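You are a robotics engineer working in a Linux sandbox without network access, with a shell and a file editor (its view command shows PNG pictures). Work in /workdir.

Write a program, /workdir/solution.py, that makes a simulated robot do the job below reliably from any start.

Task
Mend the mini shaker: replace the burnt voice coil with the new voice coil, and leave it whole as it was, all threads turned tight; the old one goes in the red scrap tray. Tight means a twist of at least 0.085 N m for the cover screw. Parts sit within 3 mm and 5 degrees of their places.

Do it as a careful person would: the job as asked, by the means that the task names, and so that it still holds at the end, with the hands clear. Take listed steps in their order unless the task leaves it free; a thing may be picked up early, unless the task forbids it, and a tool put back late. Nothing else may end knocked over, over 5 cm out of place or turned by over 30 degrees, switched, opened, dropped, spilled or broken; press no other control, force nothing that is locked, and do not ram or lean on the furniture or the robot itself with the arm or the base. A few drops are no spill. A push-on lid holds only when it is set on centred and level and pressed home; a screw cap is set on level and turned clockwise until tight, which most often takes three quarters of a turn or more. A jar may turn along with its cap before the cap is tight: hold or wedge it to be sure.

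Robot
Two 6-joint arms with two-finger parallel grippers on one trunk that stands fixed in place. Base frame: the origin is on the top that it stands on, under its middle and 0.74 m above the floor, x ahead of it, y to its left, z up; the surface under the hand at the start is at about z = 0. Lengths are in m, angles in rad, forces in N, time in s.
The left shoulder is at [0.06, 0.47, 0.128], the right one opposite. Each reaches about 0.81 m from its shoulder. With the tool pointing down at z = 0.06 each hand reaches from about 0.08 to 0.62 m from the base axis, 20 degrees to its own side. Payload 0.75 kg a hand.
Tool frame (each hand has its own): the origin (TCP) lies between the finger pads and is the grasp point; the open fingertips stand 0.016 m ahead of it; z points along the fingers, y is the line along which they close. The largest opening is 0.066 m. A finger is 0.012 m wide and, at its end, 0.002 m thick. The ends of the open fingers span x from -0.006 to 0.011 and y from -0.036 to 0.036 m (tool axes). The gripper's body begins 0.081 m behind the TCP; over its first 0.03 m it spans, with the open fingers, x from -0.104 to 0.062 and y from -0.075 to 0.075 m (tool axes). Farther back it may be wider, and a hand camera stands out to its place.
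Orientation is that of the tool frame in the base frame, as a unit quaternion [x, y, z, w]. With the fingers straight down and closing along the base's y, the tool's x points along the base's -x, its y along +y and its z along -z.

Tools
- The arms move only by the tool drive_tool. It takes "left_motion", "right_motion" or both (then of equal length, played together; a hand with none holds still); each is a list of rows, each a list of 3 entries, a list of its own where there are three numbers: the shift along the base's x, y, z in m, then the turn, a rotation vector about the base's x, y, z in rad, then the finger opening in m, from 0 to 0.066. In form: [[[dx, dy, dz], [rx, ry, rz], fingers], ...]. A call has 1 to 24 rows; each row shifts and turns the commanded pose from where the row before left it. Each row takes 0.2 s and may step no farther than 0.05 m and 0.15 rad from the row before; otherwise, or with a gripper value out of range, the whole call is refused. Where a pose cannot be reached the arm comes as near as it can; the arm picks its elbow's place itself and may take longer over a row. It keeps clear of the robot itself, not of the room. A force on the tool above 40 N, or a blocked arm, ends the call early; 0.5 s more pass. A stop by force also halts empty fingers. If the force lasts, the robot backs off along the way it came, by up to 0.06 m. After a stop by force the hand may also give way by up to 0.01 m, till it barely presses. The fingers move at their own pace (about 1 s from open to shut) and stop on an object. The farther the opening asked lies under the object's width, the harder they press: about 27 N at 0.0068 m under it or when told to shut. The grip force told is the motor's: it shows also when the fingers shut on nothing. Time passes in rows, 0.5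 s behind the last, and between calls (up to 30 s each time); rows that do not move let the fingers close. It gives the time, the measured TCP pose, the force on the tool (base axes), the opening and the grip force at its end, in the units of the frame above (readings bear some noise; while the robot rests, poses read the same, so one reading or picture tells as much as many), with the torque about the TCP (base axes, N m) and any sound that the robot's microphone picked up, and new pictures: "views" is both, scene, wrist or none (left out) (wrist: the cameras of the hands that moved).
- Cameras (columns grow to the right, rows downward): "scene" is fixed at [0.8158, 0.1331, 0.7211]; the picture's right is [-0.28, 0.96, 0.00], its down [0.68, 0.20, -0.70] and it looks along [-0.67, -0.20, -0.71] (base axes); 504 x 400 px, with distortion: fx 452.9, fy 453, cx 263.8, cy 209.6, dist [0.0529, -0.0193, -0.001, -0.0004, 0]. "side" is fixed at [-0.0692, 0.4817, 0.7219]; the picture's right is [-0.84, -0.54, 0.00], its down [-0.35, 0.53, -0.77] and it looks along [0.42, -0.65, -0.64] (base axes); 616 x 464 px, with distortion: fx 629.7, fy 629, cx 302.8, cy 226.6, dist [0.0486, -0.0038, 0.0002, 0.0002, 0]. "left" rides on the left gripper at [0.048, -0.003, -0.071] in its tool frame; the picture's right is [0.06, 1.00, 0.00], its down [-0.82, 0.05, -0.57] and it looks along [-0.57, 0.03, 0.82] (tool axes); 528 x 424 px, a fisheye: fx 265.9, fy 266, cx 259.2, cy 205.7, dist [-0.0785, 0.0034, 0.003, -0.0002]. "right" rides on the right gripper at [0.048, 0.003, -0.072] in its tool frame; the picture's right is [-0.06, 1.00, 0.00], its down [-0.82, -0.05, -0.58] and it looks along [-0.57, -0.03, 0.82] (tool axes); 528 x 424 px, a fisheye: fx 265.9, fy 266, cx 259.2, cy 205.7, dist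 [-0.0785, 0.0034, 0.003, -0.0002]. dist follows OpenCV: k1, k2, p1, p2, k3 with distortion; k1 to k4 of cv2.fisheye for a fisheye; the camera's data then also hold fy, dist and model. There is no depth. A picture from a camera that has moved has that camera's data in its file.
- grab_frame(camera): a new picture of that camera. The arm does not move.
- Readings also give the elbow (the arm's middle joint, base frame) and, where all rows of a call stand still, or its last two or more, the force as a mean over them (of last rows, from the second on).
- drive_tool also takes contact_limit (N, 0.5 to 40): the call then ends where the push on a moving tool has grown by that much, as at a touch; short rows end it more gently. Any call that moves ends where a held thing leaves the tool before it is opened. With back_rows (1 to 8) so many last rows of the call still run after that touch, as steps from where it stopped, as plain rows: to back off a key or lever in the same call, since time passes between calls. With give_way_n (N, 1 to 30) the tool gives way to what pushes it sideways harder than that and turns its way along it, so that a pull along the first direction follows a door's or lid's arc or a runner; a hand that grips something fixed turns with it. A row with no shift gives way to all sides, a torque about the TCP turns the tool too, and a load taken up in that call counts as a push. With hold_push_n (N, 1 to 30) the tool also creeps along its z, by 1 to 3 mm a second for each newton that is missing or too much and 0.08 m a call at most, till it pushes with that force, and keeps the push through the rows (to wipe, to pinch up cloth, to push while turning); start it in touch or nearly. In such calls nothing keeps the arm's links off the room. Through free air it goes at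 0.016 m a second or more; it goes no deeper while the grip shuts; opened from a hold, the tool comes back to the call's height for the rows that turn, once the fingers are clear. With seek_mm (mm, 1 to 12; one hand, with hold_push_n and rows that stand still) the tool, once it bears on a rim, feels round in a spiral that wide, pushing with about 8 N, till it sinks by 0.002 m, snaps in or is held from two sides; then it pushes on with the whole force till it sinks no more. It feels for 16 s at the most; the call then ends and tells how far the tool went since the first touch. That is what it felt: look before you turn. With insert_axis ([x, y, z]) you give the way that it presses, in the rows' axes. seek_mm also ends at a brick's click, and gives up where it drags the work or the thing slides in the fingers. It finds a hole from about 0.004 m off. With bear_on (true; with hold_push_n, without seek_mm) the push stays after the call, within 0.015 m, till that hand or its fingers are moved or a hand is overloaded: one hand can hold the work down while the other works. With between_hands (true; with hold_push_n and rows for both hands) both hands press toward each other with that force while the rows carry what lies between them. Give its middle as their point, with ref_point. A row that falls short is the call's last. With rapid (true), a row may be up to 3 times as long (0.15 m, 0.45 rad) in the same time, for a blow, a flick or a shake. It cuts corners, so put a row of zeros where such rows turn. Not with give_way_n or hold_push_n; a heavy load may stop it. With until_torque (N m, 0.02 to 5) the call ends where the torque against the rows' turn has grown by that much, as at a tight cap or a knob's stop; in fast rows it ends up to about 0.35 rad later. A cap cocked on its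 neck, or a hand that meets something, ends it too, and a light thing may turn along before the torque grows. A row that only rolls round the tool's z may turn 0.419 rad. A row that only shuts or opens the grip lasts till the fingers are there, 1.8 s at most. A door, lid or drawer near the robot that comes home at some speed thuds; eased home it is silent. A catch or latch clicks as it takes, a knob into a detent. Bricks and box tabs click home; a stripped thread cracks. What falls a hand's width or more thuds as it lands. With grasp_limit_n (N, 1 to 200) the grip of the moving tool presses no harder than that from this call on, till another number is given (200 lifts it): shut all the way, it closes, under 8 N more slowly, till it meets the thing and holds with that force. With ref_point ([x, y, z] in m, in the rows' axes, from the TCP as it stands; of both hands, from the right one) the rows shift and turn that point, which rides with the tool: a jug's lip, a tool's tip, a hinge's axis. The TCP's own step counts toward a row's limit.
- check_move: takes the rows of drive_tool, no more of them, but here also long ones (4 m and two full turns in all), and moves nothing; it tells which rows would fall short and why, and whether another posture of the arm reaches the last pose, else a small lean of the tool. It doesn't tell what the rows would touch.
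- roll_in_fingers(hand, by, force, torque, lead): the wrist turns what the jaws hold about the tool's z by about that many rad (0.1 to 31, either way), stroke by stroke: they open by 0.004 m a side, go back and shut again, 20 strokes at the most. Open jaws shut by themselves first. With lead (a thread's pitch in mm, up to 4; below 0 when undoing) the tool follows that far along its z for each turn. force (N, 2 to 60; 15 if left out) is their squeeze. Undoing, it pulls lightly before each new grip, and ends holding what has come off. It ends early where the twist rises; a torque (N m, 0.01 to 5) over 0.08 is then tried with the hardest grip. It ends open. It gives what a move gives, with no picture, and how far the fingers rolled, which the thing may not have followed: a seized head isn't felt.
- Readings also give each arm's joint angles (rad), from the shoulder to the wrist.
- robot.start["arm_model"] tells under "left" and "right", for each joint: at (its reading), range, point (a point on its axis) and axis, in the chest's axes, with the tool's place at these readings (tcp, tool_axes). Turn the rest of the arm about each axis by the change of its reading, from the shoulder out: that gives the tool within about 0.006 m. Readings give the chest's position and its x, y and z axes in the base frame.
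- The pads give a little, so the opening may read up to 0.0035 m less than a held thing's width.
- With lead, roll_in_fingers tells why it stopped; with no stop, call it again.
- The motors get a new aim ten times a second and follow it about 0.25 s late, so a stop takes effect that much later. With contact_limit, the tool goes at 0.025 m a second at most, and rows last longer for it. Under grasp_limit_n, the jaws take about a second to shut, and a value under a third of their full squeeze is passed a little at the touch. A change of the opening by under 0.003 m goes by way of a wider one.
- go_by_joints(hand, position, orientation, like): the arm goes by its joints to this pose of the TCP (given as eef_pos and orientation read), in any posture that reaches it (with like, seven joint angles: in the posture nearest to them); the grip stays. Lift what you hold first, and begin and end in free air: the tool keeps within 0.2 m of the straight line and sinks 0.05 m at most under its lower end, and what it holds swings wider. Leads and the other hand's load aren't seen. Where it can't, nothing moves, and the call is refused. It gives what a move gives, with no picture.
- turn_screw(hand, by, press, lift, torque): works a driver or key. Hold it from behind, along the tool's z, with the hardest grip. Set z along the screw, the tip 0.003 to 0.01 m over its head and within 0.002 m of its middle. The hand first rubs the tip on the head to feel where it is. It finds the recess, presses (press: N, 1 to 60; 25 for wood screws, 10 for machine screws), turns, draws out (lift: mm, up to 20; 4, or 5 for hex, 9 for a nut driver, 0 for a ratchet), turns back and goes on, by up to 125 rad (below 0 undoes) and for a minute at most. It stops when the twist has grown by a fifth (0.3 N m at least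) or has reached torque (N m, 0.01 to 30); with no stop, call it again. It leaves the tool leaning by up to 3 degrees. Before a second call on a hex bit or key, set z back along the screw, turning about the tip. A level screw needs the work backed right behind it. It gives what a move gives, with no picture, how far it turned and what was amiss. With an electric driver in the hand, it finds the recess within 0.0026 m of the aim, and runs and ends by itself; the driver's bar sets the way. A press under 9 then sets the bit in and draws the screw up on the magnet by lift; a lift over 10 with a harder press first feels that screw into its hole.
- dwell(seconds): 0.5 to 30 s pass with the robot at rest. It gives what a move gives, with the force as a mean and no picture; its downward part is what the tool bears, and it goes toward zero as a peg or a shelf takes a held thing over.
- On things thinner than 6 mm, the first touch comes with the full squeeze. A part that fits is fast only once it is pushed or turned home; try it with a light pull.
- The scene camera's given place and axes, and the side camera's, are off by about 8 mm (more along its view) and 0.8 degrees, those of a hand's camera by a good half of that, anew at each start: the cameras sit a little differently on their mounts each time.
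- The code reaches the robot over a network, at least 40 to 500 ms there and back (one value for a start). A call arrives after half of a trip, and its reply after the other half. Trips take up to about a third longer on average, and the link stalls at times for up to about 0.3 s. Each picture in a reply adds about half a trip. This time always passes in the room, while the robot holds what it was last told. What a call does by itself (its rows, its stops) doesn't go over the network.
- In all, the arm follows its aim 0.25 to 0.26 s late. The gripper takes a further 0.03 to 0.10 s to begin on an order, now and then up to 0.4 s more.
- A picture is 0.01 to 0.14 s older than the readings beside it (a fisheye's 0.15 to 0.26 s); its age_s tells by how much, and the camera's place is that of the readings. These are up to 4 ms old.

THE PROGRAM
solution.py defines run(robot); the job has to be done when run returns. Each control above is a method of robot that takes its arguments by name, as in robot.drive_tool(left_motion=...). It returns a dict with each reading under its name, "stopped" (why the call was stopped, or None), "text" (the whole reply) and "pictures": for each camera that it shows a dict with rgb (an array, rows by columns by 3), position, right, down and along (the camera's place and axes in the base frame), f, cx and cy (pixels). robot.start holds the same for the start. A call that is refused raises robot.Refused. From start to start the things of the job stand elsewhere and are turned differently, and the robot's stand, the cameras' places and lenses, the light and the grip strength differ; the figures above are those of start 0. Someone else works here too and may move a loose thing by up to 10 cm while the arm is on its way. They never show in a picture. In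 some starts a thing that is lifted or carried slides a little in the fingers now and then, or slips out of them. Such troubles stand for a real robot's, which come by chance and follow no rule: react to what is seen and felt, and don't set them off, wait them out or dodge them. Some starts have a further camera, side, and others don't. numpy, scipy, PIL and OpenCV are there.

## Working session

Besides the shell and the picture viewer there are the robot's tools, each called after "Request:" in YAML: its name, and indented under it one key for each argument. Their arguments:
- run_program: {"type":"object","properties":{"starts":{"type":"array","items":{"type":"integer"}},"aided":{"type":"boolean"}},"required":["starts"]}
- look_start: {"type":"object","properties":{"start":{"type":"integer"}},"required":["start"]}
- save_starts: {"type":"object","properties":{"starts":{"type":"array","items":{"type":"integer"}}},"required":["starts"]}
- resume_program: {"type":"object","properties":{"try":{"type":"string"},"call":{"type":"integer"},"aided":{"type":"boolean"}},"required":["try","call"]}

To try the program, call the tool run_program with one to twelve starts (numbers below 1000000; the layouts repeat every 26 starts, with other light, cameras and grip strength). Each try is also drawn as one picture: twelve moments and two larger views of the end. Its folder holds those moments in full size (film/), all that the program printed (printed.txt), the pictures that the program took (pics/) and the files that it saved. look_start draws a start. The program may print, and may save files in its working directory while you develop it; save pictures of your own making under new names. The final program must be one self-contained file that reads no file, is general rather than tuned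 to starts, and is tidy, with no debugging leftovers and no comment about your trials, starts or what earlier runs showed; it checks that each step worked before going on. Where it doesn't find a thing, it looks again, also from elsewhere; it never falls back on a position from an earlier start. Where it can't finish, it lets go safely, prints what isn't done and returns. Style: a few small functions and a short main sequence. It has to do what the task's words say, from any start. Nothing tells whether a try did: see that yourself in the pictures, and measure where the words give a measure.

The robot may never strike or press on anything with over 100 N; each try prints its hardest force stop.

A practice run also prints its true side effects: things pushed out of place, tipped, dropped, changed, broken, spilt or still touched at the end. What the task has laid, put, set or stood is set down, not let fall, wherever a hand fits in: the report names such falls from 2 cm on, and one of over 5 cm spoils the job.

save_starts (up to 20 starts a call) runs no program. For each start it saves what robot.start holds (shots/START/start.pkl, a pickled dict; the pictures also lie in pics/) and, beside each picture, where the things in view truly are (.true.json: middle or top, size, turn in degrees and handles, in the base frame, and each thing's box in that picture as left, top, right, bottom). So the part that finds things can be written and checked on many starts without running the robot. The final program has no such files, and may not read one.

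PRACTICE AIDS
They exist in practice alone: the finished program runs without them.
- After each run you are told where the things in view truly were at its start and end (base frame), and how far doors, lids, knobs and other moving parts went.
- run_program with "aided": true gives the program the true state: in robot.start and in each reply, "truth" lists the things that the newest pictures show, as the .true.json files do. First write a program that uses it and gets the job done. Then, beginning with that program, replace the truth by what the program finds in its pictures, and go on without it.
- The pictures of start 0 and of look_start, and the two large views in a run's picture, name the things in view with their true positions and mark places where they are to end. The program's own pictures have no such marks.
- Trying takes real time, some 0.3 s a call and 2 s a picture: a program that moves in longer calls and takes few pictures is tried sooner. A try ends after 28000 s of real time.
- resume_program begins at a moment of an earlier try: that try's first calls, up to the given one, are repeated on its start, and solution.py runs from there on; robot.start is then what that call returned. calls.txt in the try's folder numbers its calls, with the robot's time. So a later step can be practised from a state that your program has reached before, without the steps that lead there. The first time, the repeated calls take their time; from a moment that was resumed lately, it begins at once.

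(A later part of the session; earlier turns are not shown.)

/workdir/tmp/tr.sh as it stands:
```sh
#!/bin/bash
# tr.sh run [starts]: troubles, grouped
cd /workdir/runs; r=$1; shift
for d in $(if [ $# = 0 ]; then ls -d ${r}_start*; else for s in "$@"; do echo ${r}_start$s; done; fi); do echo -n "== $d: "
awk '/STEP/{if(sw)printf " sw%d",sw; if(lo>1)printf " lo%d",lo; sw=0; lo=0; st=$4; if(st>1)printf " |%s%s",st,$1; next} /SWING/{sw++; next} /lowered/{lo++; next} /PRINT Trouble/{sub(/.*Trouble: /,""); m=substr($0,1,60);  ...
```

Request:
run_program:
  starts: [130,131,134,136,138,143,144,146,147,149,152,153]

```text
start 130: the program ran to its end; ended at 1220 s after 783 calls; force stops 0; side effects: none; picture: runs/054_start130/film.png
truly, at the start (base frame, m): mini shaker body middle [0.27, -0.082, 0.038], turned -85.0 degrees; new voice coil middle [0.413, -0.189, 0.031], turned -14.0 degrees; flexure ring middle [0.27, -0.082, 0.072], turned -85.0 degrees; shaker cover middle [0.27, -0.082, 0.079], turned -85.0 degrees; cover screw middle [0.266, -0.038, 0.07], turned -85.0 degrees; cover screw middle [0.274, -0.126, 0.07], turned -85.0 degrees; burnt voice coil middle [0.27, -0.082, 0.074], turned -85.0 degrees; red scrap tray top [0.381, 0.163, 0.004], turned -81.0 degrees; red scrap tray middle [0.381, 0.163, 0.015], turned -81.0 degrees; shaker leaflet middle [0.581, -0.051, 0.133], turned -96.0 degrees; t-handle hex key middle [0.373, -0.444, 0.059], turned 6.0 degrees; spares board middle [0.349, -0.406, 0.02], turned -84.0 degrees; blue shop towel middle [0.35, 0.438, 0.016], its own corners [[0.361, 0.476, 0.001], [0.429, 0.432, 0.019], [0.403, 0.453, 0.019], [0.229, 0.484, 0.001]], 29% lying open; red shop towel middle [0.62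, 0.306, 0.023], its own corners [[0.692, 0.294, 0.011], [0.677, 0.224, 0.001], [0.648, 0.249, 0.02], [0.576, 0.405, 0.001]], 21% lying open
truly, at the end (base frame, m): mini shaker body middle [0.269, -0.087, 0.038], turned -88.0 degrees; new voice coil middle [0.268, -0.087, 0.074], turned 11.0 degrees; flexure ring middle [0.268, -0.087, 0.072], turned -90.0 degrees; shaker cover middle [0.269, -0.087, 0.079], turned -88.0 degrees; cover screw middle [0.267, -0.043, 0.07], turned 55.0 degrees; cover screw middle [0.27, -0.131, 0.07], turned 104.0 degrees; burnt voice coil middle [0.384, 0.163, 0.035], turned -60.0 degrees; red scrap tray top [0.382, 0.163, 0.004], turned -81.0 degrees; t-handle hex key middle [0.371, -0.444, 0.059], turned 6.0 degrees; spares board middle [0.348, -0.406, 0.02], turned -84.0 degrees; blue shop towel middle [0.35, 0.438, 0.016], its own corners [[0.361, 0.476, 0.001], [0.429, 0.432, 0.019], [0.403, 0.453, 0.019], [0.229, 0.484, 0.001]], 29% lying open; red plug middle [0.219, -0.572, 0.007], turned 90.0 degrees; yellow plug middle [0.219, -0.596, 0.007], turned 90.0 degrees; green plug middle [0.219, -0.62, 0.007], turned 90.0 degrees; blue plug middle [0.219, -0.64, 0.007], turned -90.0 degrees; white plug middle [0.219, -0.668, 0.007], turned 90.0 degrees
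The shaker is mended.

start 131: the program ran to its end; ended at 1283 s after 742 calls; force stops 0; side effects: none; picture: runs/054_start131/film.png
truly, at the start (base frame, m): mini shaker body middle [0.32, -0.047, 0.038], turned -74.0 degrees; new voice coil middle [0.219, -0.269, 0.031], turned -129.0 degrees; flexure ring middle [0.32, -0.047, 0.072], turned -74.0 degrees; shaker cover middle [0.32, -0.047, 0.079], turned -74.0 degrees; cover screw middle [0.309, -0.004, 0.07], turned -74.0 degrees; cover screw middle [0.332, -0.089, 0.07], turned -74.0 degrees; burnt voice coil middle [0.32, -0.047, 0.074], turned -74.0 degrees; red scrap tray top [0.416, 0.288, 0.004], turned -73.0 degrees; t-handle hex key middle [0.386, -0.364, 0.059], turned -23.0 degrees; red scrap tray middle [0.416, 0.288, 0.015], turned -73.0 degrees; spares board middle [0.383, -0.32, 0.02], turned -113.0 degrees; shaker leaflet middle [0.626, 0.029, 0.133], turned -90.0 degrees; blue shop towel middle [0.35, 0.488, 0.016], its own corners [[0.361, 0.526, 0.001], [0.429, 0.482, 0.019], [0.403, 0.503, 0.019], [0.229, 0.534, 0.001]], 29% lying open; red shop towel middle [0.62, 0.356, 0.023], its own corners [[0.692, 0.344, 0.011], [0.677, 0.274, 0.001], [0.648, 0.299, 0.02], [0.576, 0.455, 0.001]], 21% lying open; orange t-shirt middle [0.621, -0.377, 0.03], its own corners (two of the hem, then the upper outer ends) [[0.589, -0.388, 0.009], [0.614, -0.395, 0.001], [0.679, -0.463, 0.001], [0.594, -0.277, 0.002]], the middle of its top edge [0.664, -0.36, 0.002], 22% lying open
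truly, at the end (base frame, m): mini shaker body middle [0.319, -0.052, 0.038], turned -80.0 degrees; new voice coil middle [0.319, -0.051, 0.074], turned -129.0 degrees; flexure ring middle [0.319, -0.051, 0.072], turned -81.0 degrees; shaker cover middle [0.318, -0.052, 0.079], turned -80.0 degrees; cover screw middle [0.311, -0.008, 0.07], turned 11.0 degrees; cover screw middle [0.326, -0.095, 0.07], turned 100.0 degrees; burnt voice coil middle [0.418, 0.287, 0.035], turned -38.0 degrees; red scrap tray top [0.416, 0.288, 0.004], turned -73.0 degrees; t-handle hex key middle [0.383, -0.366, 0.059], turned -23.0 degrees; red plug middle [0.219, -0.522, 0.007], turned 90.0 degrees; yellow plug middle [0.219, -0.546, 0.007], turned 90.0 degrees; green plug middle [0.219, -0.57, 0.007], turned 90.0 degrees; blue shop towel middle [0.35, 0.488, 0.016], its own corners [[0.361, 0.526, 0.001], [0.429, 0.482, 0.019], [0.403, 0.503, 0.019], [0.229, 0.534, 0.001]], 29% lying open; blue plug middle [0.219, -0.59, 0.007], turned -90.0 degrees; spares board middle [0.381, -0.321, 0.02], turned -114.0 degrees; white plug middle [0.219, -0.618, 0.007], turned 90.0 degrees
The shaker is mended.

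start 134: the program ran to its end; ended at 1133 s after 772 calls; force stops 0; side effects: none; picture: runs/054_start134/film.png
truly, at the start (base frame, m): mini shaker body middle [0.286, -0.109, 0.038], turned -123.0 degrees; new voice coil middle [0.375, -0.261, 0.031], turned -23.0 degrees; flexure ring middle [0.286, -0.109, 0.072], turned -123.0 degrees; shaker cover middle [0.286, -0.109, 0.079], turned -123.0 degrees; cover screw middle [0.31, -0.072, 0.07], turned -123.0 degrees; cover screw middle [0.262, -0.146, 0.07], turned -123.0 degrees; burnt voice coil middle [0.286, -0.109, 0.074], turned -123.0 degrees; red scrap tray top [0.365, 0.165, 0.004], turned -121.0 degrees; red scrap tray middle [0.365, 0.165, 0.015], turned -121.0 degrees; t-handle hex key middle [0.376, -0.424, 0.059], turned 14.0 degrees; shaker leaflet middle [0.587, -0.033, 0.133], turned -82.0 degrees; spares board middle [0.347, -0.39, 0.02], turned -76.0 degrees; blue shop towel middle [0.35, 0.438, 0.016], its own corners [[0.361, 0.476, 0.001], [0.429, 0.432, 0.019], [0.403, 0.453, 0.019], [0.229, 0.484, 0.001]], 29% lying open; red shop towel middle [0.62, 0.306, 0.023], its own corners [[0.692, 0.294, 0.011], [0.677, 0.224, 0.001], [0.648, 0.249, 0.02], [0.576, 0.405, 0.001]], 21% lying open
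truly, at the end (base frame, m): mini shaker body middle [0.286, -0.109, 0.038], turned -123.0 degrees; new voice coil middle [0.286, -0.109, 0.074], turned 1.0 degrees; shaker cover middle [0.286, -0.109, 0.079], turned -123.0 degrees; cover screw middle [0.31, -0.072, 0.07], turned -89.0 degrees; cover screw middle [0.262, -0.146, 0.07], turned 4.0 degrees; burnt voice coil middle [0.367, 0.162, 0.035], turned -98.0 degrees; red scrap tray top [0.365, 0.165, 0.004], turned -121.0 degrees; t-handle hex key middle [0.375, -0.424, 0.059], turned 14.0 degrees; blue shop towel middle [0.35, 0.438, 0.016], its own corners [[0.361, 0.476, 0.001], [0.429, 0.432, 0.019], [0.403, 0.453, 0.019], [0.229, 0.484, 0.001]], 29% lying open; spares board middle [0.346, -0.39, 0.02], turned -77.0 degrees; red plug middle [0.219, -0.572, 0.007], turned 90.0 degrees; yellow plug middle [0.219, -0.596, 0.007], turned 90.0 degrees; green plug middle [0.219, -0.62, 0.007], turned 90.0 degrees; blue plug middle [0.219, -0.64, 0.007], turned -90.0 degrees; white plug middle [0.219, -0.668, 0.007], turned 90.0 degrees; red scrap tray middle [0.365, 0.165, 0.015], turned -121.0 degrees
The shaker is mended.

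start 136: the program ran to its end; ended at 1254 s after 809 calls; force stops 0; side effects: none; picture: runs/054_start136/film.png
truly, at the start (base frame, m): mini shaker body middle [0.383, -0.185, 0.038], turned -87.0 degrees; new voice coil middle [0.206, -0.325, 0.012], turned 98.0 degrees; shaker cover middle [0.383, -0.185, 0.079], turned -87.0 degrees; cover screw middle [0.38, -0.141, 0.07], turned -87.0 degrees; cover screw middle [0.385, -0.229, 0.07], turned -87.0 degrees; burnt voice coil middle [0.383, -0.185, 0.074], turned -87.0 degrees; red scrap tray top [0.327, 0.002, 0.004], turned 112.0 degrees; t-handle hex key middle [0.37, -0.405, 0.059], turned 0.0 degrees; red scrap tray middle [0.327, 0.002, 0.015], turned 112.0 degrees; spares board middle [0.35, -0.365, 0.02], turned -90.0 degrees; shaker leaflet middle [0.601, -0.088, 0.133], turned -90.0 degrees; red plug middle [0.219, -0.572, 0.007], turned 90.0 degrees; red lead middle [0.462, -0.571, 0.003]; yellow plug middle [0.219, -0.596, 0.007], turned 90.0 degrees; yellow lead middle [0.462, -0.595, 0.003]; green plug middle [0.219, -0.62, 0.007], turned 90.0 degrees
truly, at the end (base frame, m): mini shaker body middle [0.376, -0.181, 0.038], turned -77.0 degrees; new voice coil middle [0.376, -0.18, 0.074], turned -131.0 degrees; shaker cover middle [0.376, -0.181, 0.079], turned -77.0 degrees; cover screw middle [0.366, -0.138, 0.07], turned 29.0 degrees; cover screw middle [0.386, -0.224, 0.07], turned -153.0 degrees; burnt voice coil middle [0.328, 0.003, 0.035], turned -120.0 degrees; red scrap tray top [0.327, 0.002, 0.004], turned 112.0 degrees; t-handle hex key middle [0.368, -0.405, 0.059], turned 0.0 degrees; blue shop towel middle [0.35, 0.438, 0.016], its own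 corners [[0.361, 0.476, 0.001], [0.429, 0.432, 0.019], [0.403, 0.453, 0.019], [0.229, 0.484, 0.001]], 29% lying open; spares board middle [0.35, -0.365, 0.02], turned -90.0 degrees; red plug middle [0.219, -0.572, 0.007], turned 90.0 degrees; yellow plug middle [0.219, -0.596, 0.007], turned 90.0 degrees; green plug middle [0.219, -0.62, 0.007], turned 90.0 degrees; blue plug middle [0.219, -0.64, 0.007], turned -90.0 degrees; white plug middle [0.219, -0.668, 0.007], turned 90.0 degrees; red lead middle [0.462, -0.571, 0.003]
The shaker is mended.

start 138: the program ran to its end; ended at 1266 s after 837 calls; force stops 0; side effects: none; picture: runs/054_start138/film.png
truly, at the start (base frame, m): mini shaker body middle [0.33, -0.09, 0.038], turned -58.0 degrees; new voice coil middle [0.356, -0.283, 0.039], turned 172.0 degrees; flexure ring middle [0.33, -0.09, 0.072], turned -58.0 degrees; shaker cover middle [0.33, -0.09, 0.079], turned -58.0 degrees; cover screw middle [0.307, -0.053, 0.07], turned -58.0 degrees; cover screw middle [0.354, -0.127, 0.07], turned -58.0 degrees; burnt voice coil middle [0.33, -0.09, 0.074], turned -58.0 degrees; red scrap tray top [0.258, 0.074, 0.004], turned -177.0 degrees; red scrap tray middle [0.258, 0.074, 0.015], turned -177.0 degrees; shaker leaflet middle [0.548, -0.024, 0.133], turned -92.0 degrees; t-handle hex key middle [0.343, -0.394, 0.059], turned -6.0 degrees; spares board middle [0.328, -0.352, 0.02], turned -96.0 degrees; red shop towel middle [0.57, 0.356, 0.023], its own corners [[0.642, 0.344, 0.011], [0.627, 0.274, 0.001], [0.598, 0.299, 0.02], [0.526, 0.455, 0.001]], 21% lying open; orange t-shirt middle [0.571, -0.377, 0.03], its own corners (two of the hem, then the upper outer ends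) [[0.539, -0.388, 0.009], [0.564, -0.395, 0.001], [0.629, -0.463, 0.001], [0.544, -0.277, 0.002]], the middle of its top edge [0.614, -0.36, 0.002], 22% lying open; blue shop towel middle [0.3, 0.488, 0.016], its own corners [[0.311, 0.526, 0.001], [0.379, 0.483, 0.019], [0.353, 0.503, 0.019], [0.179, 0.534, 0.001]], 29% lying open; red lead middle [0.412, -0.521, 0.003]
truly, at the end (base frame, m): mini shaker body middle [0.325, -0.091, 0.038], turned -62.0 degrees; new voice coil middle [0.326, -0.091, 0.074], turned -170.0 degrees; flexure ring middle [0.326, -0.091, 0.072], turned -62.0 degrees; shaker cover middle [0.325, -0.091, 0.079], turned -62.0 degrees; cover screw middle [0.304, -0.053, 0.07], turned 116.0 degrees; cover screw middle [0.346, -0.13, 0.07], turned 38.0 degrees; burnt voice coil middle [0.258, 0.081, 0.035], turned -53.0 degrees; red scrap tray top [0.258, 0.074, 0.004], turned -177.0 degrees; t-handle hex key middle [0.343, -0.394, 0.059], turned -6.0 degrees; blue shop towel middle [0.3, 0.488, 0.016], its own corners [[0.311, 0.526, 0.001], [0.379, 0.483, 0.019], [0.353, 0.503, 0.019], [0.179, 0.534, 0.001]], 29% lying open; red plug middle [0.169, -0.522, 0.007], turned 90.0 degrees; spares board middle [0.329, -0.352, 0.02], turned -96.0 degrees; yellow plug middle [0.169, -0.546, 0.007], turned 90.0 degrees; green plug middle [0.169, -0.57, 0.007], turned 90.0 degrees; blue plug middle [0.169, -0.59, 0.007], turned -90.0 degrees; white plug middle [0.169, -0.618, 0.007], turned 90.0 degrees
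The shaker is mended.

start 143: the program ran to its end; ended at 1143 s after 771 calls; force stops 0; side effects: none; picture: runs/054_start143/film.png
truly, at the start (base frame, m): mini shaker body middle [0.204, -0.058, 0.038], turned -49.0 degrees; new voice coil middle [0.335, 0.005, 0.031], turned -169.0 degrees; flexure ring middle [0.204, -0.058, 0.072], turned -49.0 degrees; shaker cover middle [0.204, -0.058, 0.079], turned -49.0 degrees; cover screw middle [0.175, -0.024, 0.07], turned -49.0 degrees; cover screw middle [0.232, -0.091, 0.07], turned -49.0 degrees; burnt voice coil middle [0.204, -0.058, 0.074], turned -49.0 degrees; red scrap tray top [0.358, 0.337, 0.004], turned -105.0 degrees; t-handle hex key middle [0.378, -0.318, 0.059], turned 15.0 degrees; shaker leaflet middle [0.557, 0.048, 0.133], turned -94.0 degrees; spares board middle [0.348, -0.285, 0.02], turned -75.0 degrees; red scrap tray middle [0.358, 0.337, 0.015], turned -105.0 degrees; orange t-shirt middle [0.571, -0.327, 0.03], its own corners (two of the hem, then the upper outer ends) [[0.539, -0.338, 0.009], [0.565, -0.345, 0.001], [0.629, -0.413, 0.001], [0.544, -0.227, 0.002]], the middle of its top edge [0.614, -0.31, 0.002], 22% lying open; red shop towel middle [0.57, 0.406, 0.023], its own corners [[0.642, 0.394, 0.011], [0.627, 0.324, 0.001], [0.599, 0.349, 0.02], [0.526, 0.505, 0.001]], 21% lying open; red lead middle [0.412, -0.471, 0.003]
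truly, at the end (base frame, m): mini shaker body middle [0.2, -0.059, 0.038], turned -49.0 degrees; new voice coil middle [0.2, -0.059, 0.074], turned 115.0 degrees; flexure ring middle [0.201, -0.058, 0.072], turned -48.0 degrees; shaker cover middle [0.2, -0.059, 0.079], turned -49.0 degrees; cover screw middle [0.172, -0.026, 0.07], turned 128.0 degrees; cover screw middle [0.229, -0.093, 0.07], turned 66.0 degrees; burnt voice coil middle [0.358, 0.336, 0.035], turned 3.0 degrees; red scrap tray top [0.358, 0.337, 0.004], turned -105.0 degrees; t-handle hex key middle [0.376, -0.32, 0.059], turned 14.0 degrees; red plug middle [0.169, -0.472, 0.007], turned 90.0 degrees; yellow plug middle [0.169, -0.496, 0.007], turned 90.0 degrees; green plug middle [0.169, -0.52, 0.007], turned 90.0 degrees; blue plug middle [0.169, -0.54, 0.007], turned -90.0 degrees; blue shop towel middle [0.3, 0.538, 0.016], its own corners [[0.311, 0.576, 0.001], [0.379, 0.533, 0.019], [0.353, 0.553, 0.019], [0.179, 0.584, 0.001]], 29% lying open; red scrap tray middle [0.358, 0.337, 0.015], turned -105.0 degrees; white plug middle [0.169, -0.568, 0.007], turned 90.0 degrees
The shaker is mended.

start 144: the program ran to its end; ended at 1602 s after 984 calls; force stops 0; side effects: none; picture: runs/054_start144/film.png
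truly, at the start (base frame, m): mini shaker body middle [0.292, 0.062, 0.038], turned -55.0 degrees; new voice coil middle [0.304, -0.184, 0.031], turned 146.0 degrees; flexure ring middle [0.292, 0.062, 0.072], turned -55.0 degrees; shaker cover middle [0.292, 0.062, 0.079], turned -55.0 degrees; cover screw middle [0.267, 0.098, 0.07], turned -55.0 degrees; cover screw middle [0.318, 0.026, 0.07], turned -55.0 degrees; burnt voice coil middle [0.292, 0.062, 0.074], turned -55.0 degrees; red scrap tray top [0.353, 0.246, 0.004], turned -86.0 degrees; red scrap tray middle [0.353, 0.246, 0.015], turned -86.0 degrees; shaker leaflet middle [0.591, -0.053, 0.133], turned -84.0 degrees; blue shop towel middle [0.35, 0.438, 0.016], its own corners [[0.361, 0.476, 0.001], [0.429, 0.432, 0.019], [0.403, 0.453, 0.019], [0.229, 0.484, 0.001]], 29% lying open; red shop towel middle [0.62, 0.306, 0.023], its own corners [[0.692, 0.294, 0.011], [0.677, 0.224, 0.001], [0.648, 0.249, 0.02], [0.576, 0.405, 0.001]], 21% lying open; t-handle hex key middle [0.359, -0.421, 0.059], turned 17.0 degrees; spares board middle [0.329, -0.388, 0.02], turned -73.0 degrees
truly, at the end (base frame, m): mini shaker body middle [0.293, 0.062, 0.038], turned -55.0 degrees; new voice coil middle [0.293, 0.063, 0.074], turned 165.0 degrees; flexure ring middle [0.293, 0.062, 0.072], turned -55.0 degrees; shaker cover middle [0.293, 0.062, 0.079], turned -55.0 degrees; cover screw middle [0.267, 0.098, 0.07], turned 26.0 degrees; cover screw middle [0.318, 0.026, 0.07], turned 74.0 degrees; burnt voice coil middle [0.356, 0.244, 0.035], turned -23.0 degrees; red scrap tray top [0.353, 0.245, 0.004], turned -86.0 degrees; t-handle hex key middle [0.361, -0.421, 0.059], turned 15.0 degrees; spares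 board middle [0.33, -0.389, 0.02], turned -73.0 degrees; blue shop towel middle [0.35, 0.438, 0.016], its own corners [[0.361, 0.476, 0.001], [0.429, 0.432, 0.019], [0.403, 0.453, 0.019], [0.229, 0.484, 0.001]], 29% lying open; red plug middle [0.219, -0.572, 0.007], turned 90.0 degrees; yellow plug middle [0.219, -0.596, 0.007], turned 90.0 degrees; red scrap tray middle [0.353, 0.245, 0.015], turned -86.0 degrees; green plug middle [0.219, -0.62, 0.007], turned 90.0 degrees; blue plug middle [0.219, -0.64, 0.007], turned -90.0 degrees
The shaker is mended.

start 146: the program ran to its end; ended at 1720 s after 904 calls; force stops 0; side effects: none; picture: runs/054_start146/film.png
truly, at the start (base frame, m): mini shaker body middle [0.214, 0.053, 0.038], turned -140.0 degrees; new voice coil middle [0.216, -0.22, 0.031], turned 170.0 degrees; flexure ring middle [0.214, 0.053, 0.072], turned -140.0 degrees; shaker cover middle [0.214, 0.053, 0.079], turned -140.0 degrees; cover screw middle [0.248, 0.081, 0.07], turned -140.0 degrees; cover screw middle [0.18, 0.024, 0.07], turned -140.0 degrees; burnt voice coil middle [0.214, 0.053, 0.074], turned -140.0 degrees; red scrap tray top [0.325, 0.249, 0.004], turned -97.0 degrees; red scrap tray middle [0.325, 0.249, 0.015], turned -97.0 degrees; shaker leaflet middle [0.542, 0.004, 0.133], turned -91.0 degrees; blue shop towel middle [0.3, 0.438, 0.016], its own corners [[0.311, 0.476, 0.001], [0.379, 0.433, 0.019], [0.353, 0.453, 0.019], [0.179, 0.484, 0.001]], 29% lying open; red shop towel middle [0.57, 0.306, 0.023], its own corners [[0.642, 0.294, 0.011], [0.627, 0.224, 0.001], [0.598, 0.249, 0.02], [0.526, 0.405, 0.001]], 21% lying open; spares board middle [0.329, -0.388, 0.02], turned -118.0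 degrees; t-handle hex key middle [0.328, -0.433, 0.059], turned -28.0 degrees
truly, at the end (base frame, m): mini shaker body middle [0.214, 0.055, 0.038], turned -144.0 degrees; new voice coil middle [0.214, 0.055, 0.074], turned -180.0 degrees; flexure ring middle [0.213, 0.055, 0.072], turned -145.0 degrees; shaker cover middle [0.214, 0.055, 0.079], turned -144.0 degrees; cover screw middle [0.249, 0.081, 0.07], turned -14.0 degrees; cover screw middle [0.178, 0.03, 0.07], turned 16.0 degrees; burnt voice coil middle [0.328, 0.248, 0.035], turned -111.0 degrees; red scrap tray top [0.325, 0.249, 0.004], turned -97.0 degrees; t-handle hex key middle [0.331, -0.43, 0.059], turned -28.0 degrees; blue shop towel middle [0.3, 0.438, 0.016], its own corners [[0.311, 0.476, 0.001], [0.379, 0.433, 0.019], [0.353, 0.453, 0.019], [0.179, 0.484, 0.001]], 29% lying open; spares board middle [0.332, -0.386, 0.02], turned -116.0 degrees; red plug middle [0.169, -0.572, 0.007], turned 90.0 degrees; yellow plug middle [0.169, -0.596, 0.007], turned 90.0 degrees; red scrap tray middle [0.325, 0.249, 0.015], turned -97.0 degrees; green plug middle [0.169, -0.62, 0.007], turned 90.0 degrees; blue plug middle [0.169, -0.64, 0.007], turned -90.0 degrees
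The shaker is mended.

start 147: the program ran to its end; ended at 1125 s after 755 calls; force stops 0; side effects: none; picture: runs/054_start147/film.png
truly, at the start (base frame, m): mini shaker body middle [0.291, -0.087, 0.038], turned -93.0 degrees; new voice coil middle [0.433, -0.319, 0.031], turned 120.0 degrees; flexure ring middle [0.291, -0.087, 0.072], turned -93.0 degrees; shaker cover middle [0.291, -0.087, 0.079], turned -93.0 degrees; cover screw middle [0.293, -0.043, 0.07], turned -93.0 degrees; cover screw middle [0.289, -0.131, 0.07], turned -93.0 degrees; burnt voice coil middle [0.291, -0.087, 0.074], turned -93.0 degrees; red scrap tray top [0.378, 0.216, 0.004], turned -95.0 degrees; red scrap tray middle [0.378, 0.216, 0.015], turned -95.0 degrees; shaker leaflet middle [0.584, -0.004, 0.133], turned -85.0 degrees; t-handle hex key middle [0.336, -0.439, 0.059], turned -13.0 degrees; spares board middle [0.326, -0.395, 0.02], turned -103.0 degrees; blue shop towel middle [0.35, 0.438, 0.016], its own corners [[0.361, 0.476, 0.001], [0.429, 0.432, 0.019], [0.403, 0.453, 0.019], [0.229, 0.484, 0.001]], 29% lying open; red shop towel middle [0.62, 0.306, 0.023], its own corners [[0.692, 0.294, 0.011], [0.677, 0.224, 0.001], [0.648, 0.249, 0.02], [0.576, 0.405, 0.001]], 21% lying open
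truly, at the end (base frame, m): mini shaker body middle [0.291, -0.087, 0.038], turned -93.0 degrees; new voice coil middle [0.291, -0.086, 0.074], turned 164.0 degrees; flexure ring middle [0.291, -0.086, 0.072], turned -92.0 degrees; shaker cover middle [0.291, -0.087, 0.079], turned -92.0 degrees; cover screw middle [0.293, -0.043, 0.07], turned 44.0 degrees; cover screw middle [0.289, -0.131, 0.07], turned 117.0 degrees; burnt voice coil middle [0.38, 0.215, 0.035], turned -52.0 degrees; red scrap tray top [0.378, 0.216, 0.004], turned -95.0 degrees; t-handle hex key middle [0.337, -0.44, 0.059], turned -13.0 degrees; spares board middle [0.327, -0.396, 0.02], turned -103.0 degrees; blue shop towel middle [0.35, 0.438, 0.016], its own corners [[0.361, 0.476, 0.001], [0.429, 0.432, 0.019], [0.403, 0.453, 0.019], [0.229, 0.484, 0.001]], 29% lying open; red plug middle [0.219, -0.572, 0.007], turned 90.0 degrees; yellow plug middle [0.219, -0.596, 0.007], turned 90.0 degrees; green plug middle [0.219, -0.62, 0.007], turned 90.0 degrees; blue plug middle [0.219, -0.64, 0.007], turned -90.0 degrees; red scrap tray middle [0.378, 0.216, 0.015], turned -95.0 degrees
The shaker is mended.

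start 149: the program ran to its end; ended at 1289 s after 763 calls; force stops 0; side effects: none; picture: runs/054_start149/film.png
truly, at the start (base frame, m): mini shaker body middle [0.323, -0.108, 0.038], turned -50.0 degrees; new voice coil middle [0.221, 0.098, 0.031], turned -98.0 degrees; flexure ring middle [0.323, -0.108, 0.072], turned -50.0 degrees; shaker cover middle [0.323, -0.108, 0.079], turned -50.0 degrees; cover screw middle [0.294, -0.074, 0.07], turned -50.0 degrees; cover screw middle [0.351, -0.142, 0.07], turned -50.0 degrees; burnt voice coil middle [0.323, -0.108, 0.074], turned -50.0 degrees; red scrap tray top [0.338, 0.122, 0.004], turned -117.0 degrees; t-handle hex key middle [0.346, -0.367, 0.059], turned -3.0 degrees; red scrap tray middle [0.338, 0.122, 0.015], turned -117.0 degrees; shaker leaflet middle [0.562, 0.028, 0.133], turned -89.0 degrees; spares board middle [0.329, -0.326, 0.02], turned -93.0 degrees; orange t-shirt middle [0.571, -0.377, 0.03], its own corners (two of the hem, then the upper outer ends) [[0.539, -0.388, 0.009], [0.564, -0.395, 0.001], [0.629, -0.463, 0.001], [0.544, -0.277, 0.002]], the middle of its top edge [0.614, -0.36, 0.002], 22% lying open; red lead middle [0.412, -0.521, 0.003]; yellow lead middle [0.412, -0.544, 0.003]; red plug middle [0.169, -0.522, 0.007], turned 90.0 degrees
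truly, at the end (base frame, m): mini shaker body middle [0.322, -0.106, 0.038], turned -54.0 degrees; new voice coil middle [0.322, -0.106, 0.074], turned -119.0 degrees; flexure ring middle [0.322, -0.105, 0.072], turned -55.0 degrees; shaker cover middle [0.322, -0.105, 0.079], turned -55.0 degrees; cover screw middle [0.296, -0.07, 0.07], turned -15.0 degrees; cover screw middle [0.347, -0.141, 0.07], turned 45.0 degrees; burnt voice coil middle [0.341, 0.122, 0.035], turned -34.0 degrees; red scrap tray top [0.338, 0.121, 0.004], turned -117.0 degrees; t-handle hex key middle [0.345, -0.367, 0.059], turned -3.0 degrees; red plug middle [0.169, -0.522, 0.007], turned 90.0 degrees; blue shop towel middle [0.3, 0.488, 0.016], its own corners [[0.311, 0.526, 0.001], [0.379, 0.483, 0.019], [0.353, 0.503, 0.019], [0.179, 0.534, 0.001]], 29% lying open; spares board middle [0.329, -0.326, 0.02], turned -93.0 degrees; yellow plug middle [0.169, -0.546, 0.007], turned 90.0 degrees; green plug middle [0.169, -0.57, 0.007], turned 90.0 degrees; blue plug middle [0.169, -0.59, 0.007], turned -90.0 degrees; white plug middle [0.169, -0.618, 0.007], turned 90.0 degrees
The shaker is mended.

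start 152: the program ran to its end; ended at 1152 s after 762 calls; force stops 0; side effects: none; picture: runs/054_start152/film.png
truly, at the start (base frame, m): mini shaker body middle [0.216, -0.008, 0.038], turned -49.0 degrees; new voice coil middle [0.171, -0.324, 0.031], turned -127.0 degrees; flexure ring middle [0.216, -0.008, 0.072], turned -49.0 degrees; shaker cover middle [0.216, -0.008, 0.079], turned -49.0 degrees; cover screw middle [0.187, 0.025, 0.07], turned -49.0 degrees; cover screw middle [0.245, -0.041, 0.07], turned -49.0 degrees; burnt voice coil middle [0.216, -0.008, 0.074], turned -49.0 degrees; red scrap tray top [0.361, 0.217, 0.004], turned -81.0 degrees; red scrap tray middle [0.361, 0.217, 0.015], turned -81.0 degrees; shaker leaflet middle [0.56, -0.092, 0.133], turned -91.0 degrees; t-handle hex key middle [0.352, -0.364, 0.059], turned -13.0 degrees; spares board middle [0.342, -0.32, 0.02], turned -103.0 degrees; blue shop towel middle [0.3, 0.438, 0.016], its own corners [[0.311, 0.476, 0.001], [0.379, 0.433, 0.019], [0.353, 0.453, 0.019], [0.179, 0.484, 0.001]], 29% lying open; red shop towel middle [0.57, 0.306, 0.023], its own corners [[0.642, 0.294, 0.011], [0.627, 0.224, 0.001], [0.598, 0.249, 0.02], [0.526, 0.405, 0.001]], 21% lying open
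truly, at the end (base frame, m): mini shaker body middle [0.213, -0.008, 0.038], turned -54.0 degrees; new voice coil middle [0.213, -0.008, 0.074], turned -105.0 degrees; flexure ring middle [0.214, -0.008, 0.072], turned -55.0 degrees; shaker cover middle [0.213, -0.008, 0.079], turned -54.0 degrees; cover screw middle [0.188, 0.027, 0.07], turned 85.0 degrees; cover screw middle [0.239, -0.044, 0.07], turned 93.0 degrees; burnt voice coil middle [0.361, 0.217, 0.035], turned -17.0 degrees; red scrap tray top [0.361, 0.217, 0.004], turned -81.0 degrees; t-handle hex key middle [0.349, -0.365, 0.059], turned -10.0 degrees; blue shop towel middle [0.3, 0.438, 0.016], its own corners [[0.311, 0.476, 0.001], [0.379, 0.433, 0.019], [0.353, 0.453, 0.019], [0.179, 0.484, 0.001]], 29% lying open; spares board middle [0.339, -0.322, 0.02], turned -105.0 degrees; red plug middle [0.169, -0.572, 0.007], turned 90.0 degrees; yellow plug middle [0.169, -0.596, 0.007], turned 90.0 degrees; green plug middle [0.169, -0.62, 0.007], turned 90.0 degrees; blue plug middle [0.169, -0.64, 0.007], turned -90.0 degrees; red scrap tray middle [0.361, 0.217, 0.015], turned -81.0 degrees
The shaker is mended.

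start 153: the program ran to its end; ended at 1824 s after 889 calls; force stops 0; side effects: none; picture: runs/054_start153/film.png
truly, at the start (base frame, m): mini shaker body middle [0.339, 0.008, 0.038], turned -112.0 degrees; new voice coil middle [0.357, -0.221, 0.031], turned -171.0 degrees; flexure ring middle [0.339, 0.008, 0.072], turned -112.0 degrees; shaker cover middle [0.339, 0.008, 0.079], turned -112.0 degrees; cover screw middle [0.355, 0.049, 0.07], turned -112.0 degrees; cover screw middle [0.323, -0.032, 0.07], turned -112.0 degrees; burnt voice coil middle [0.339, 0.008, 0.074], turned -112.0 degrees; red scrap tray top [0.373, 0.235, 0.004], turned -89.0 degrees; red scrap tray middle [0.373, 0.235, 0.015], turned -89.0 degrees; blue shop towel middle [0.35, 0.438, 0.016], its own corners [[0.361, 0.476, 0.001], [0.429, 0.432, 0.019], [0.403, 0.453, 0.019], [0.229, 0.484, 0.001]], 29% lying open; red shop towel middle [0.62, 0.306, 0.023], its own corners [[0.692, 0.294, 0.011], [0.677, 0.224, 0.001], [0.648, 0.249, 0.02], [0.576, 0.405, 0.001]], 21% lying open; shaker leaflet middle [0.609, -0.045, 0.133], turned -96.0 degrees; t-handle hex key middle [0.344, -0.449, 0.059], turned -31.0 degrees; spares board middle [0.347, -0.404, 0.02], turned -121.0 degrees
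truly, at the end (base frame, m): mini shaker body middle [0.335, 0.018, 0.038], turned -103.0 degrees; new voice coil middle [0.334, 0.018, 0.074], turned 131.0 degrees; flexure ring middle [0.334, 0.018, 0.072], turned -103.0 degrees; shaker cover middle [0.334, 0.018, 0.079], turned -103.0 degrees; cover screw middle [0.344, 0.061, 0.07], turned -47.0 degrees; cover screw middle [0.325, -0.025, 0.07], turned 0.0 degrees; burnt voice coil middle [0.376, 0.234, 0.035], turned -84.0 degrees; red scrap tray top [0.373, 0.234, 0.004], turned -89.0 degrees; t-handle hex key middle [0.343, -0.449, 0.059], turned -30.0 degrees; blue shop towel middle [0.35, 0.438, 0.016], its own corners [[0.361, 0.476, 0.001], [0.429, 0.432, 0.019], [0.403, 0.453, 0.019], [0.229, 0.484, 0.001]], 29% lying open; spares board middle [0.347, -0.404, 0.02], turned -121.0 degrees; red plug middle [0.219, -0.572, 0.007], turned 90.0 degrees; yellow plug middle [0.219, -0.596, 0.007], turned 90.0 degrees; green plug middle [0.219, -0.62, 0.007], turned 90.0 degrees; red scrap tray middle [0.373, 0.234, 0.015], turned -89.0 degrees; blue plug middle [0.219, -0.64, 0.007], turned -90.0 degrees
The shaker is mended.
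```

```bash
cd /workdir; bash tmp/tr.sh 054 | cut -c1-200; for s in 130 131 134 136 138 143 144 146 147 149 152 153; do grep -A1 SWING runs/054_start$s/say.txt | grep -A1 "SWING \[[-0-9. ]* 1\. *\]" | grep tw | awk '{printf "%d:", NF-1; for(i=(NF>6?NF-4:2);i<=NF;i++) printf " %s",$i; printf "  |  "}' | sed "s/^/$s /"; echo; done; grep -h "END cpu" runs/054_start*/say.txt | tr '\n' ' '
```

```text
== 054_start130:  |2[49 |3[136 |4[222 |5[253 |6[282 |7[321 |8[367 |9[427 |10[469 |11[546 |12[618 sw1 lo4 |13[698 sw1 lo2 |14[743 |15[779
== 054_start131:  |2[51 |3[127 |4[211 |5[240 |6[272 |7[309 |8[352 |9[411 |10[453 |11[541 |12[614 sw1 lo2 |13[672 sw1 lo2 |14[707 |15[738
== 054_start134:  |2[49 |3[134 |4[212 |5[243 |6[273 |7[307 |8[347 |9[404 |10[447 |11[515 |12[591 sw1 lo2 |13[641 sw2 lo4 |14[725 lo2 |15[768
== 054_start136:  |2[51 |3[128 |4[246 |5[281 |6[313 |7[346 lo4 |8[440 |9[497 |10[539 |11[618 |12[686 sw1 lo2 |13[729 sw1 lo4 |14[775 |15[805
== 054_start138:  |2[53 |3[142 |4[232 |5[263 |6[294 |7[331 |8[379 |9[443 lo2 |10[502 |11[574 |12[656 sw2 lo4 |13[751 sw1 lo2 |14[799 |15[833
== 054_start143:  |2[49 |3[134 |4[224 |5[254 |6[284 |7[318 |8[365 |9[424 |10[468 |11[544 |12[628 sw1 lo2 |13[687 sw1 lo3 |14[739 |15[767
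== 054_start144:  |2[53 |3[137 |4[217 |5[248 |6[277 |7[310 |8[353 |9[404 lo2 |10[461 |11[542 |12[621 sw4 lo10 |13[845 sw2 lo5 |14[948 |15[980
== 054_start146:  |2[51 |3[125 |4[206 |5[239 |6[268 |7[300 lo2 |8[357 |9[406 |10[451 |11[524 |12[599 sw1 lo2 |13[653 sw5 lo10 |14[869 |15[900
== 054_start147:  |2[51 |3[141 |4[219 |5[255 |6[290 |7[324 |8[365 |9[417 lo2 |10[467 |11[549 |12[616 sw1 lo2 |13[658 sw1 lo4 |14[719 |15[751
== 054_start149:  |2[51 |3[135 |4[225 |5[255 |6[287 |7[322 |8[367 |9[429 |10[473 |11[548 |12[626 sw1 lo2 |13[668 sw1 lo4 |14[724 |15[759
== 054_start152:  |2[51 |3[128 |4[210 |5[242 |6[272 |7[302 |8[342 |9[397 |10[438 |11[503
     [515 the right hand has met something. @ run_in>spin>stroke>settle>move |12[591 sw1 lo3 |13[658 sw1 lo2 |14[695
     [716 the right hand has met something. @ return_key>put>sink>settle>move
     [753 the hex key doesn't sit right. @ return_key>put lo3 |15[758
== 054_start153:  |2[53 |3[148 |4[237 |5[271 |6[307 |7[339 |8[396 lo2 |9[471 |10[520 |11[593 |12[675 sw2 lo4 |13[772
     [778 the right hand has met something. @ tighten>feel_tip>move sw1 lo3 |14[838 lo2 |15[885
130 16: -6 -10 13 10 26  |  17: -1 -2 19 22 34  |  
131 12: 5 -4 15 15 27  |  4: 2 11 23 23  |  
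134 7: -5 -3 22 12 13  |  13: 16 7 20 14 22  |  
136 5: -7 -4 22 22 19  |  3: -6 26 20  |  
138 15: -3 4 3 32 23  |  17: 8 6 10 16 19  |  
143 16: 2 14 9 11 25  |  14: 4 6 5 22 29  |  
144 10: -1 5 21 13 23  |  11: 3 6 13 14 22  |  
146 6: -5 1 16 19 27  |  14: 2 -9 4 24 24  |  
147 5: 0 -7 14 29 33  |  14: 10 2 8 18 32  |  
149 4: -7 18 22 18  |  15: -11 5 20 18 16  |  
152 12: 4 -7 19 17 22  |  8: 7 9 11 8 29  |  
153 12: 6 6 9 23 34  |  14: 16 8 16 20 27  |  
[783 1220] END cpu 46 [742 1282] END cpu 50 [772 1133] END cpu 50 [809 1254] END cpu 54 [837 1266] END cpu 52 [771 1143] END cpu 49 [984 1602] END cpu 54 [904 1720] END cpu 49 [755 1125] END cpu 47 [763 1288] END cpu 48 [762 1152] END cpu 48 [889 1823] END cpu 51 
```

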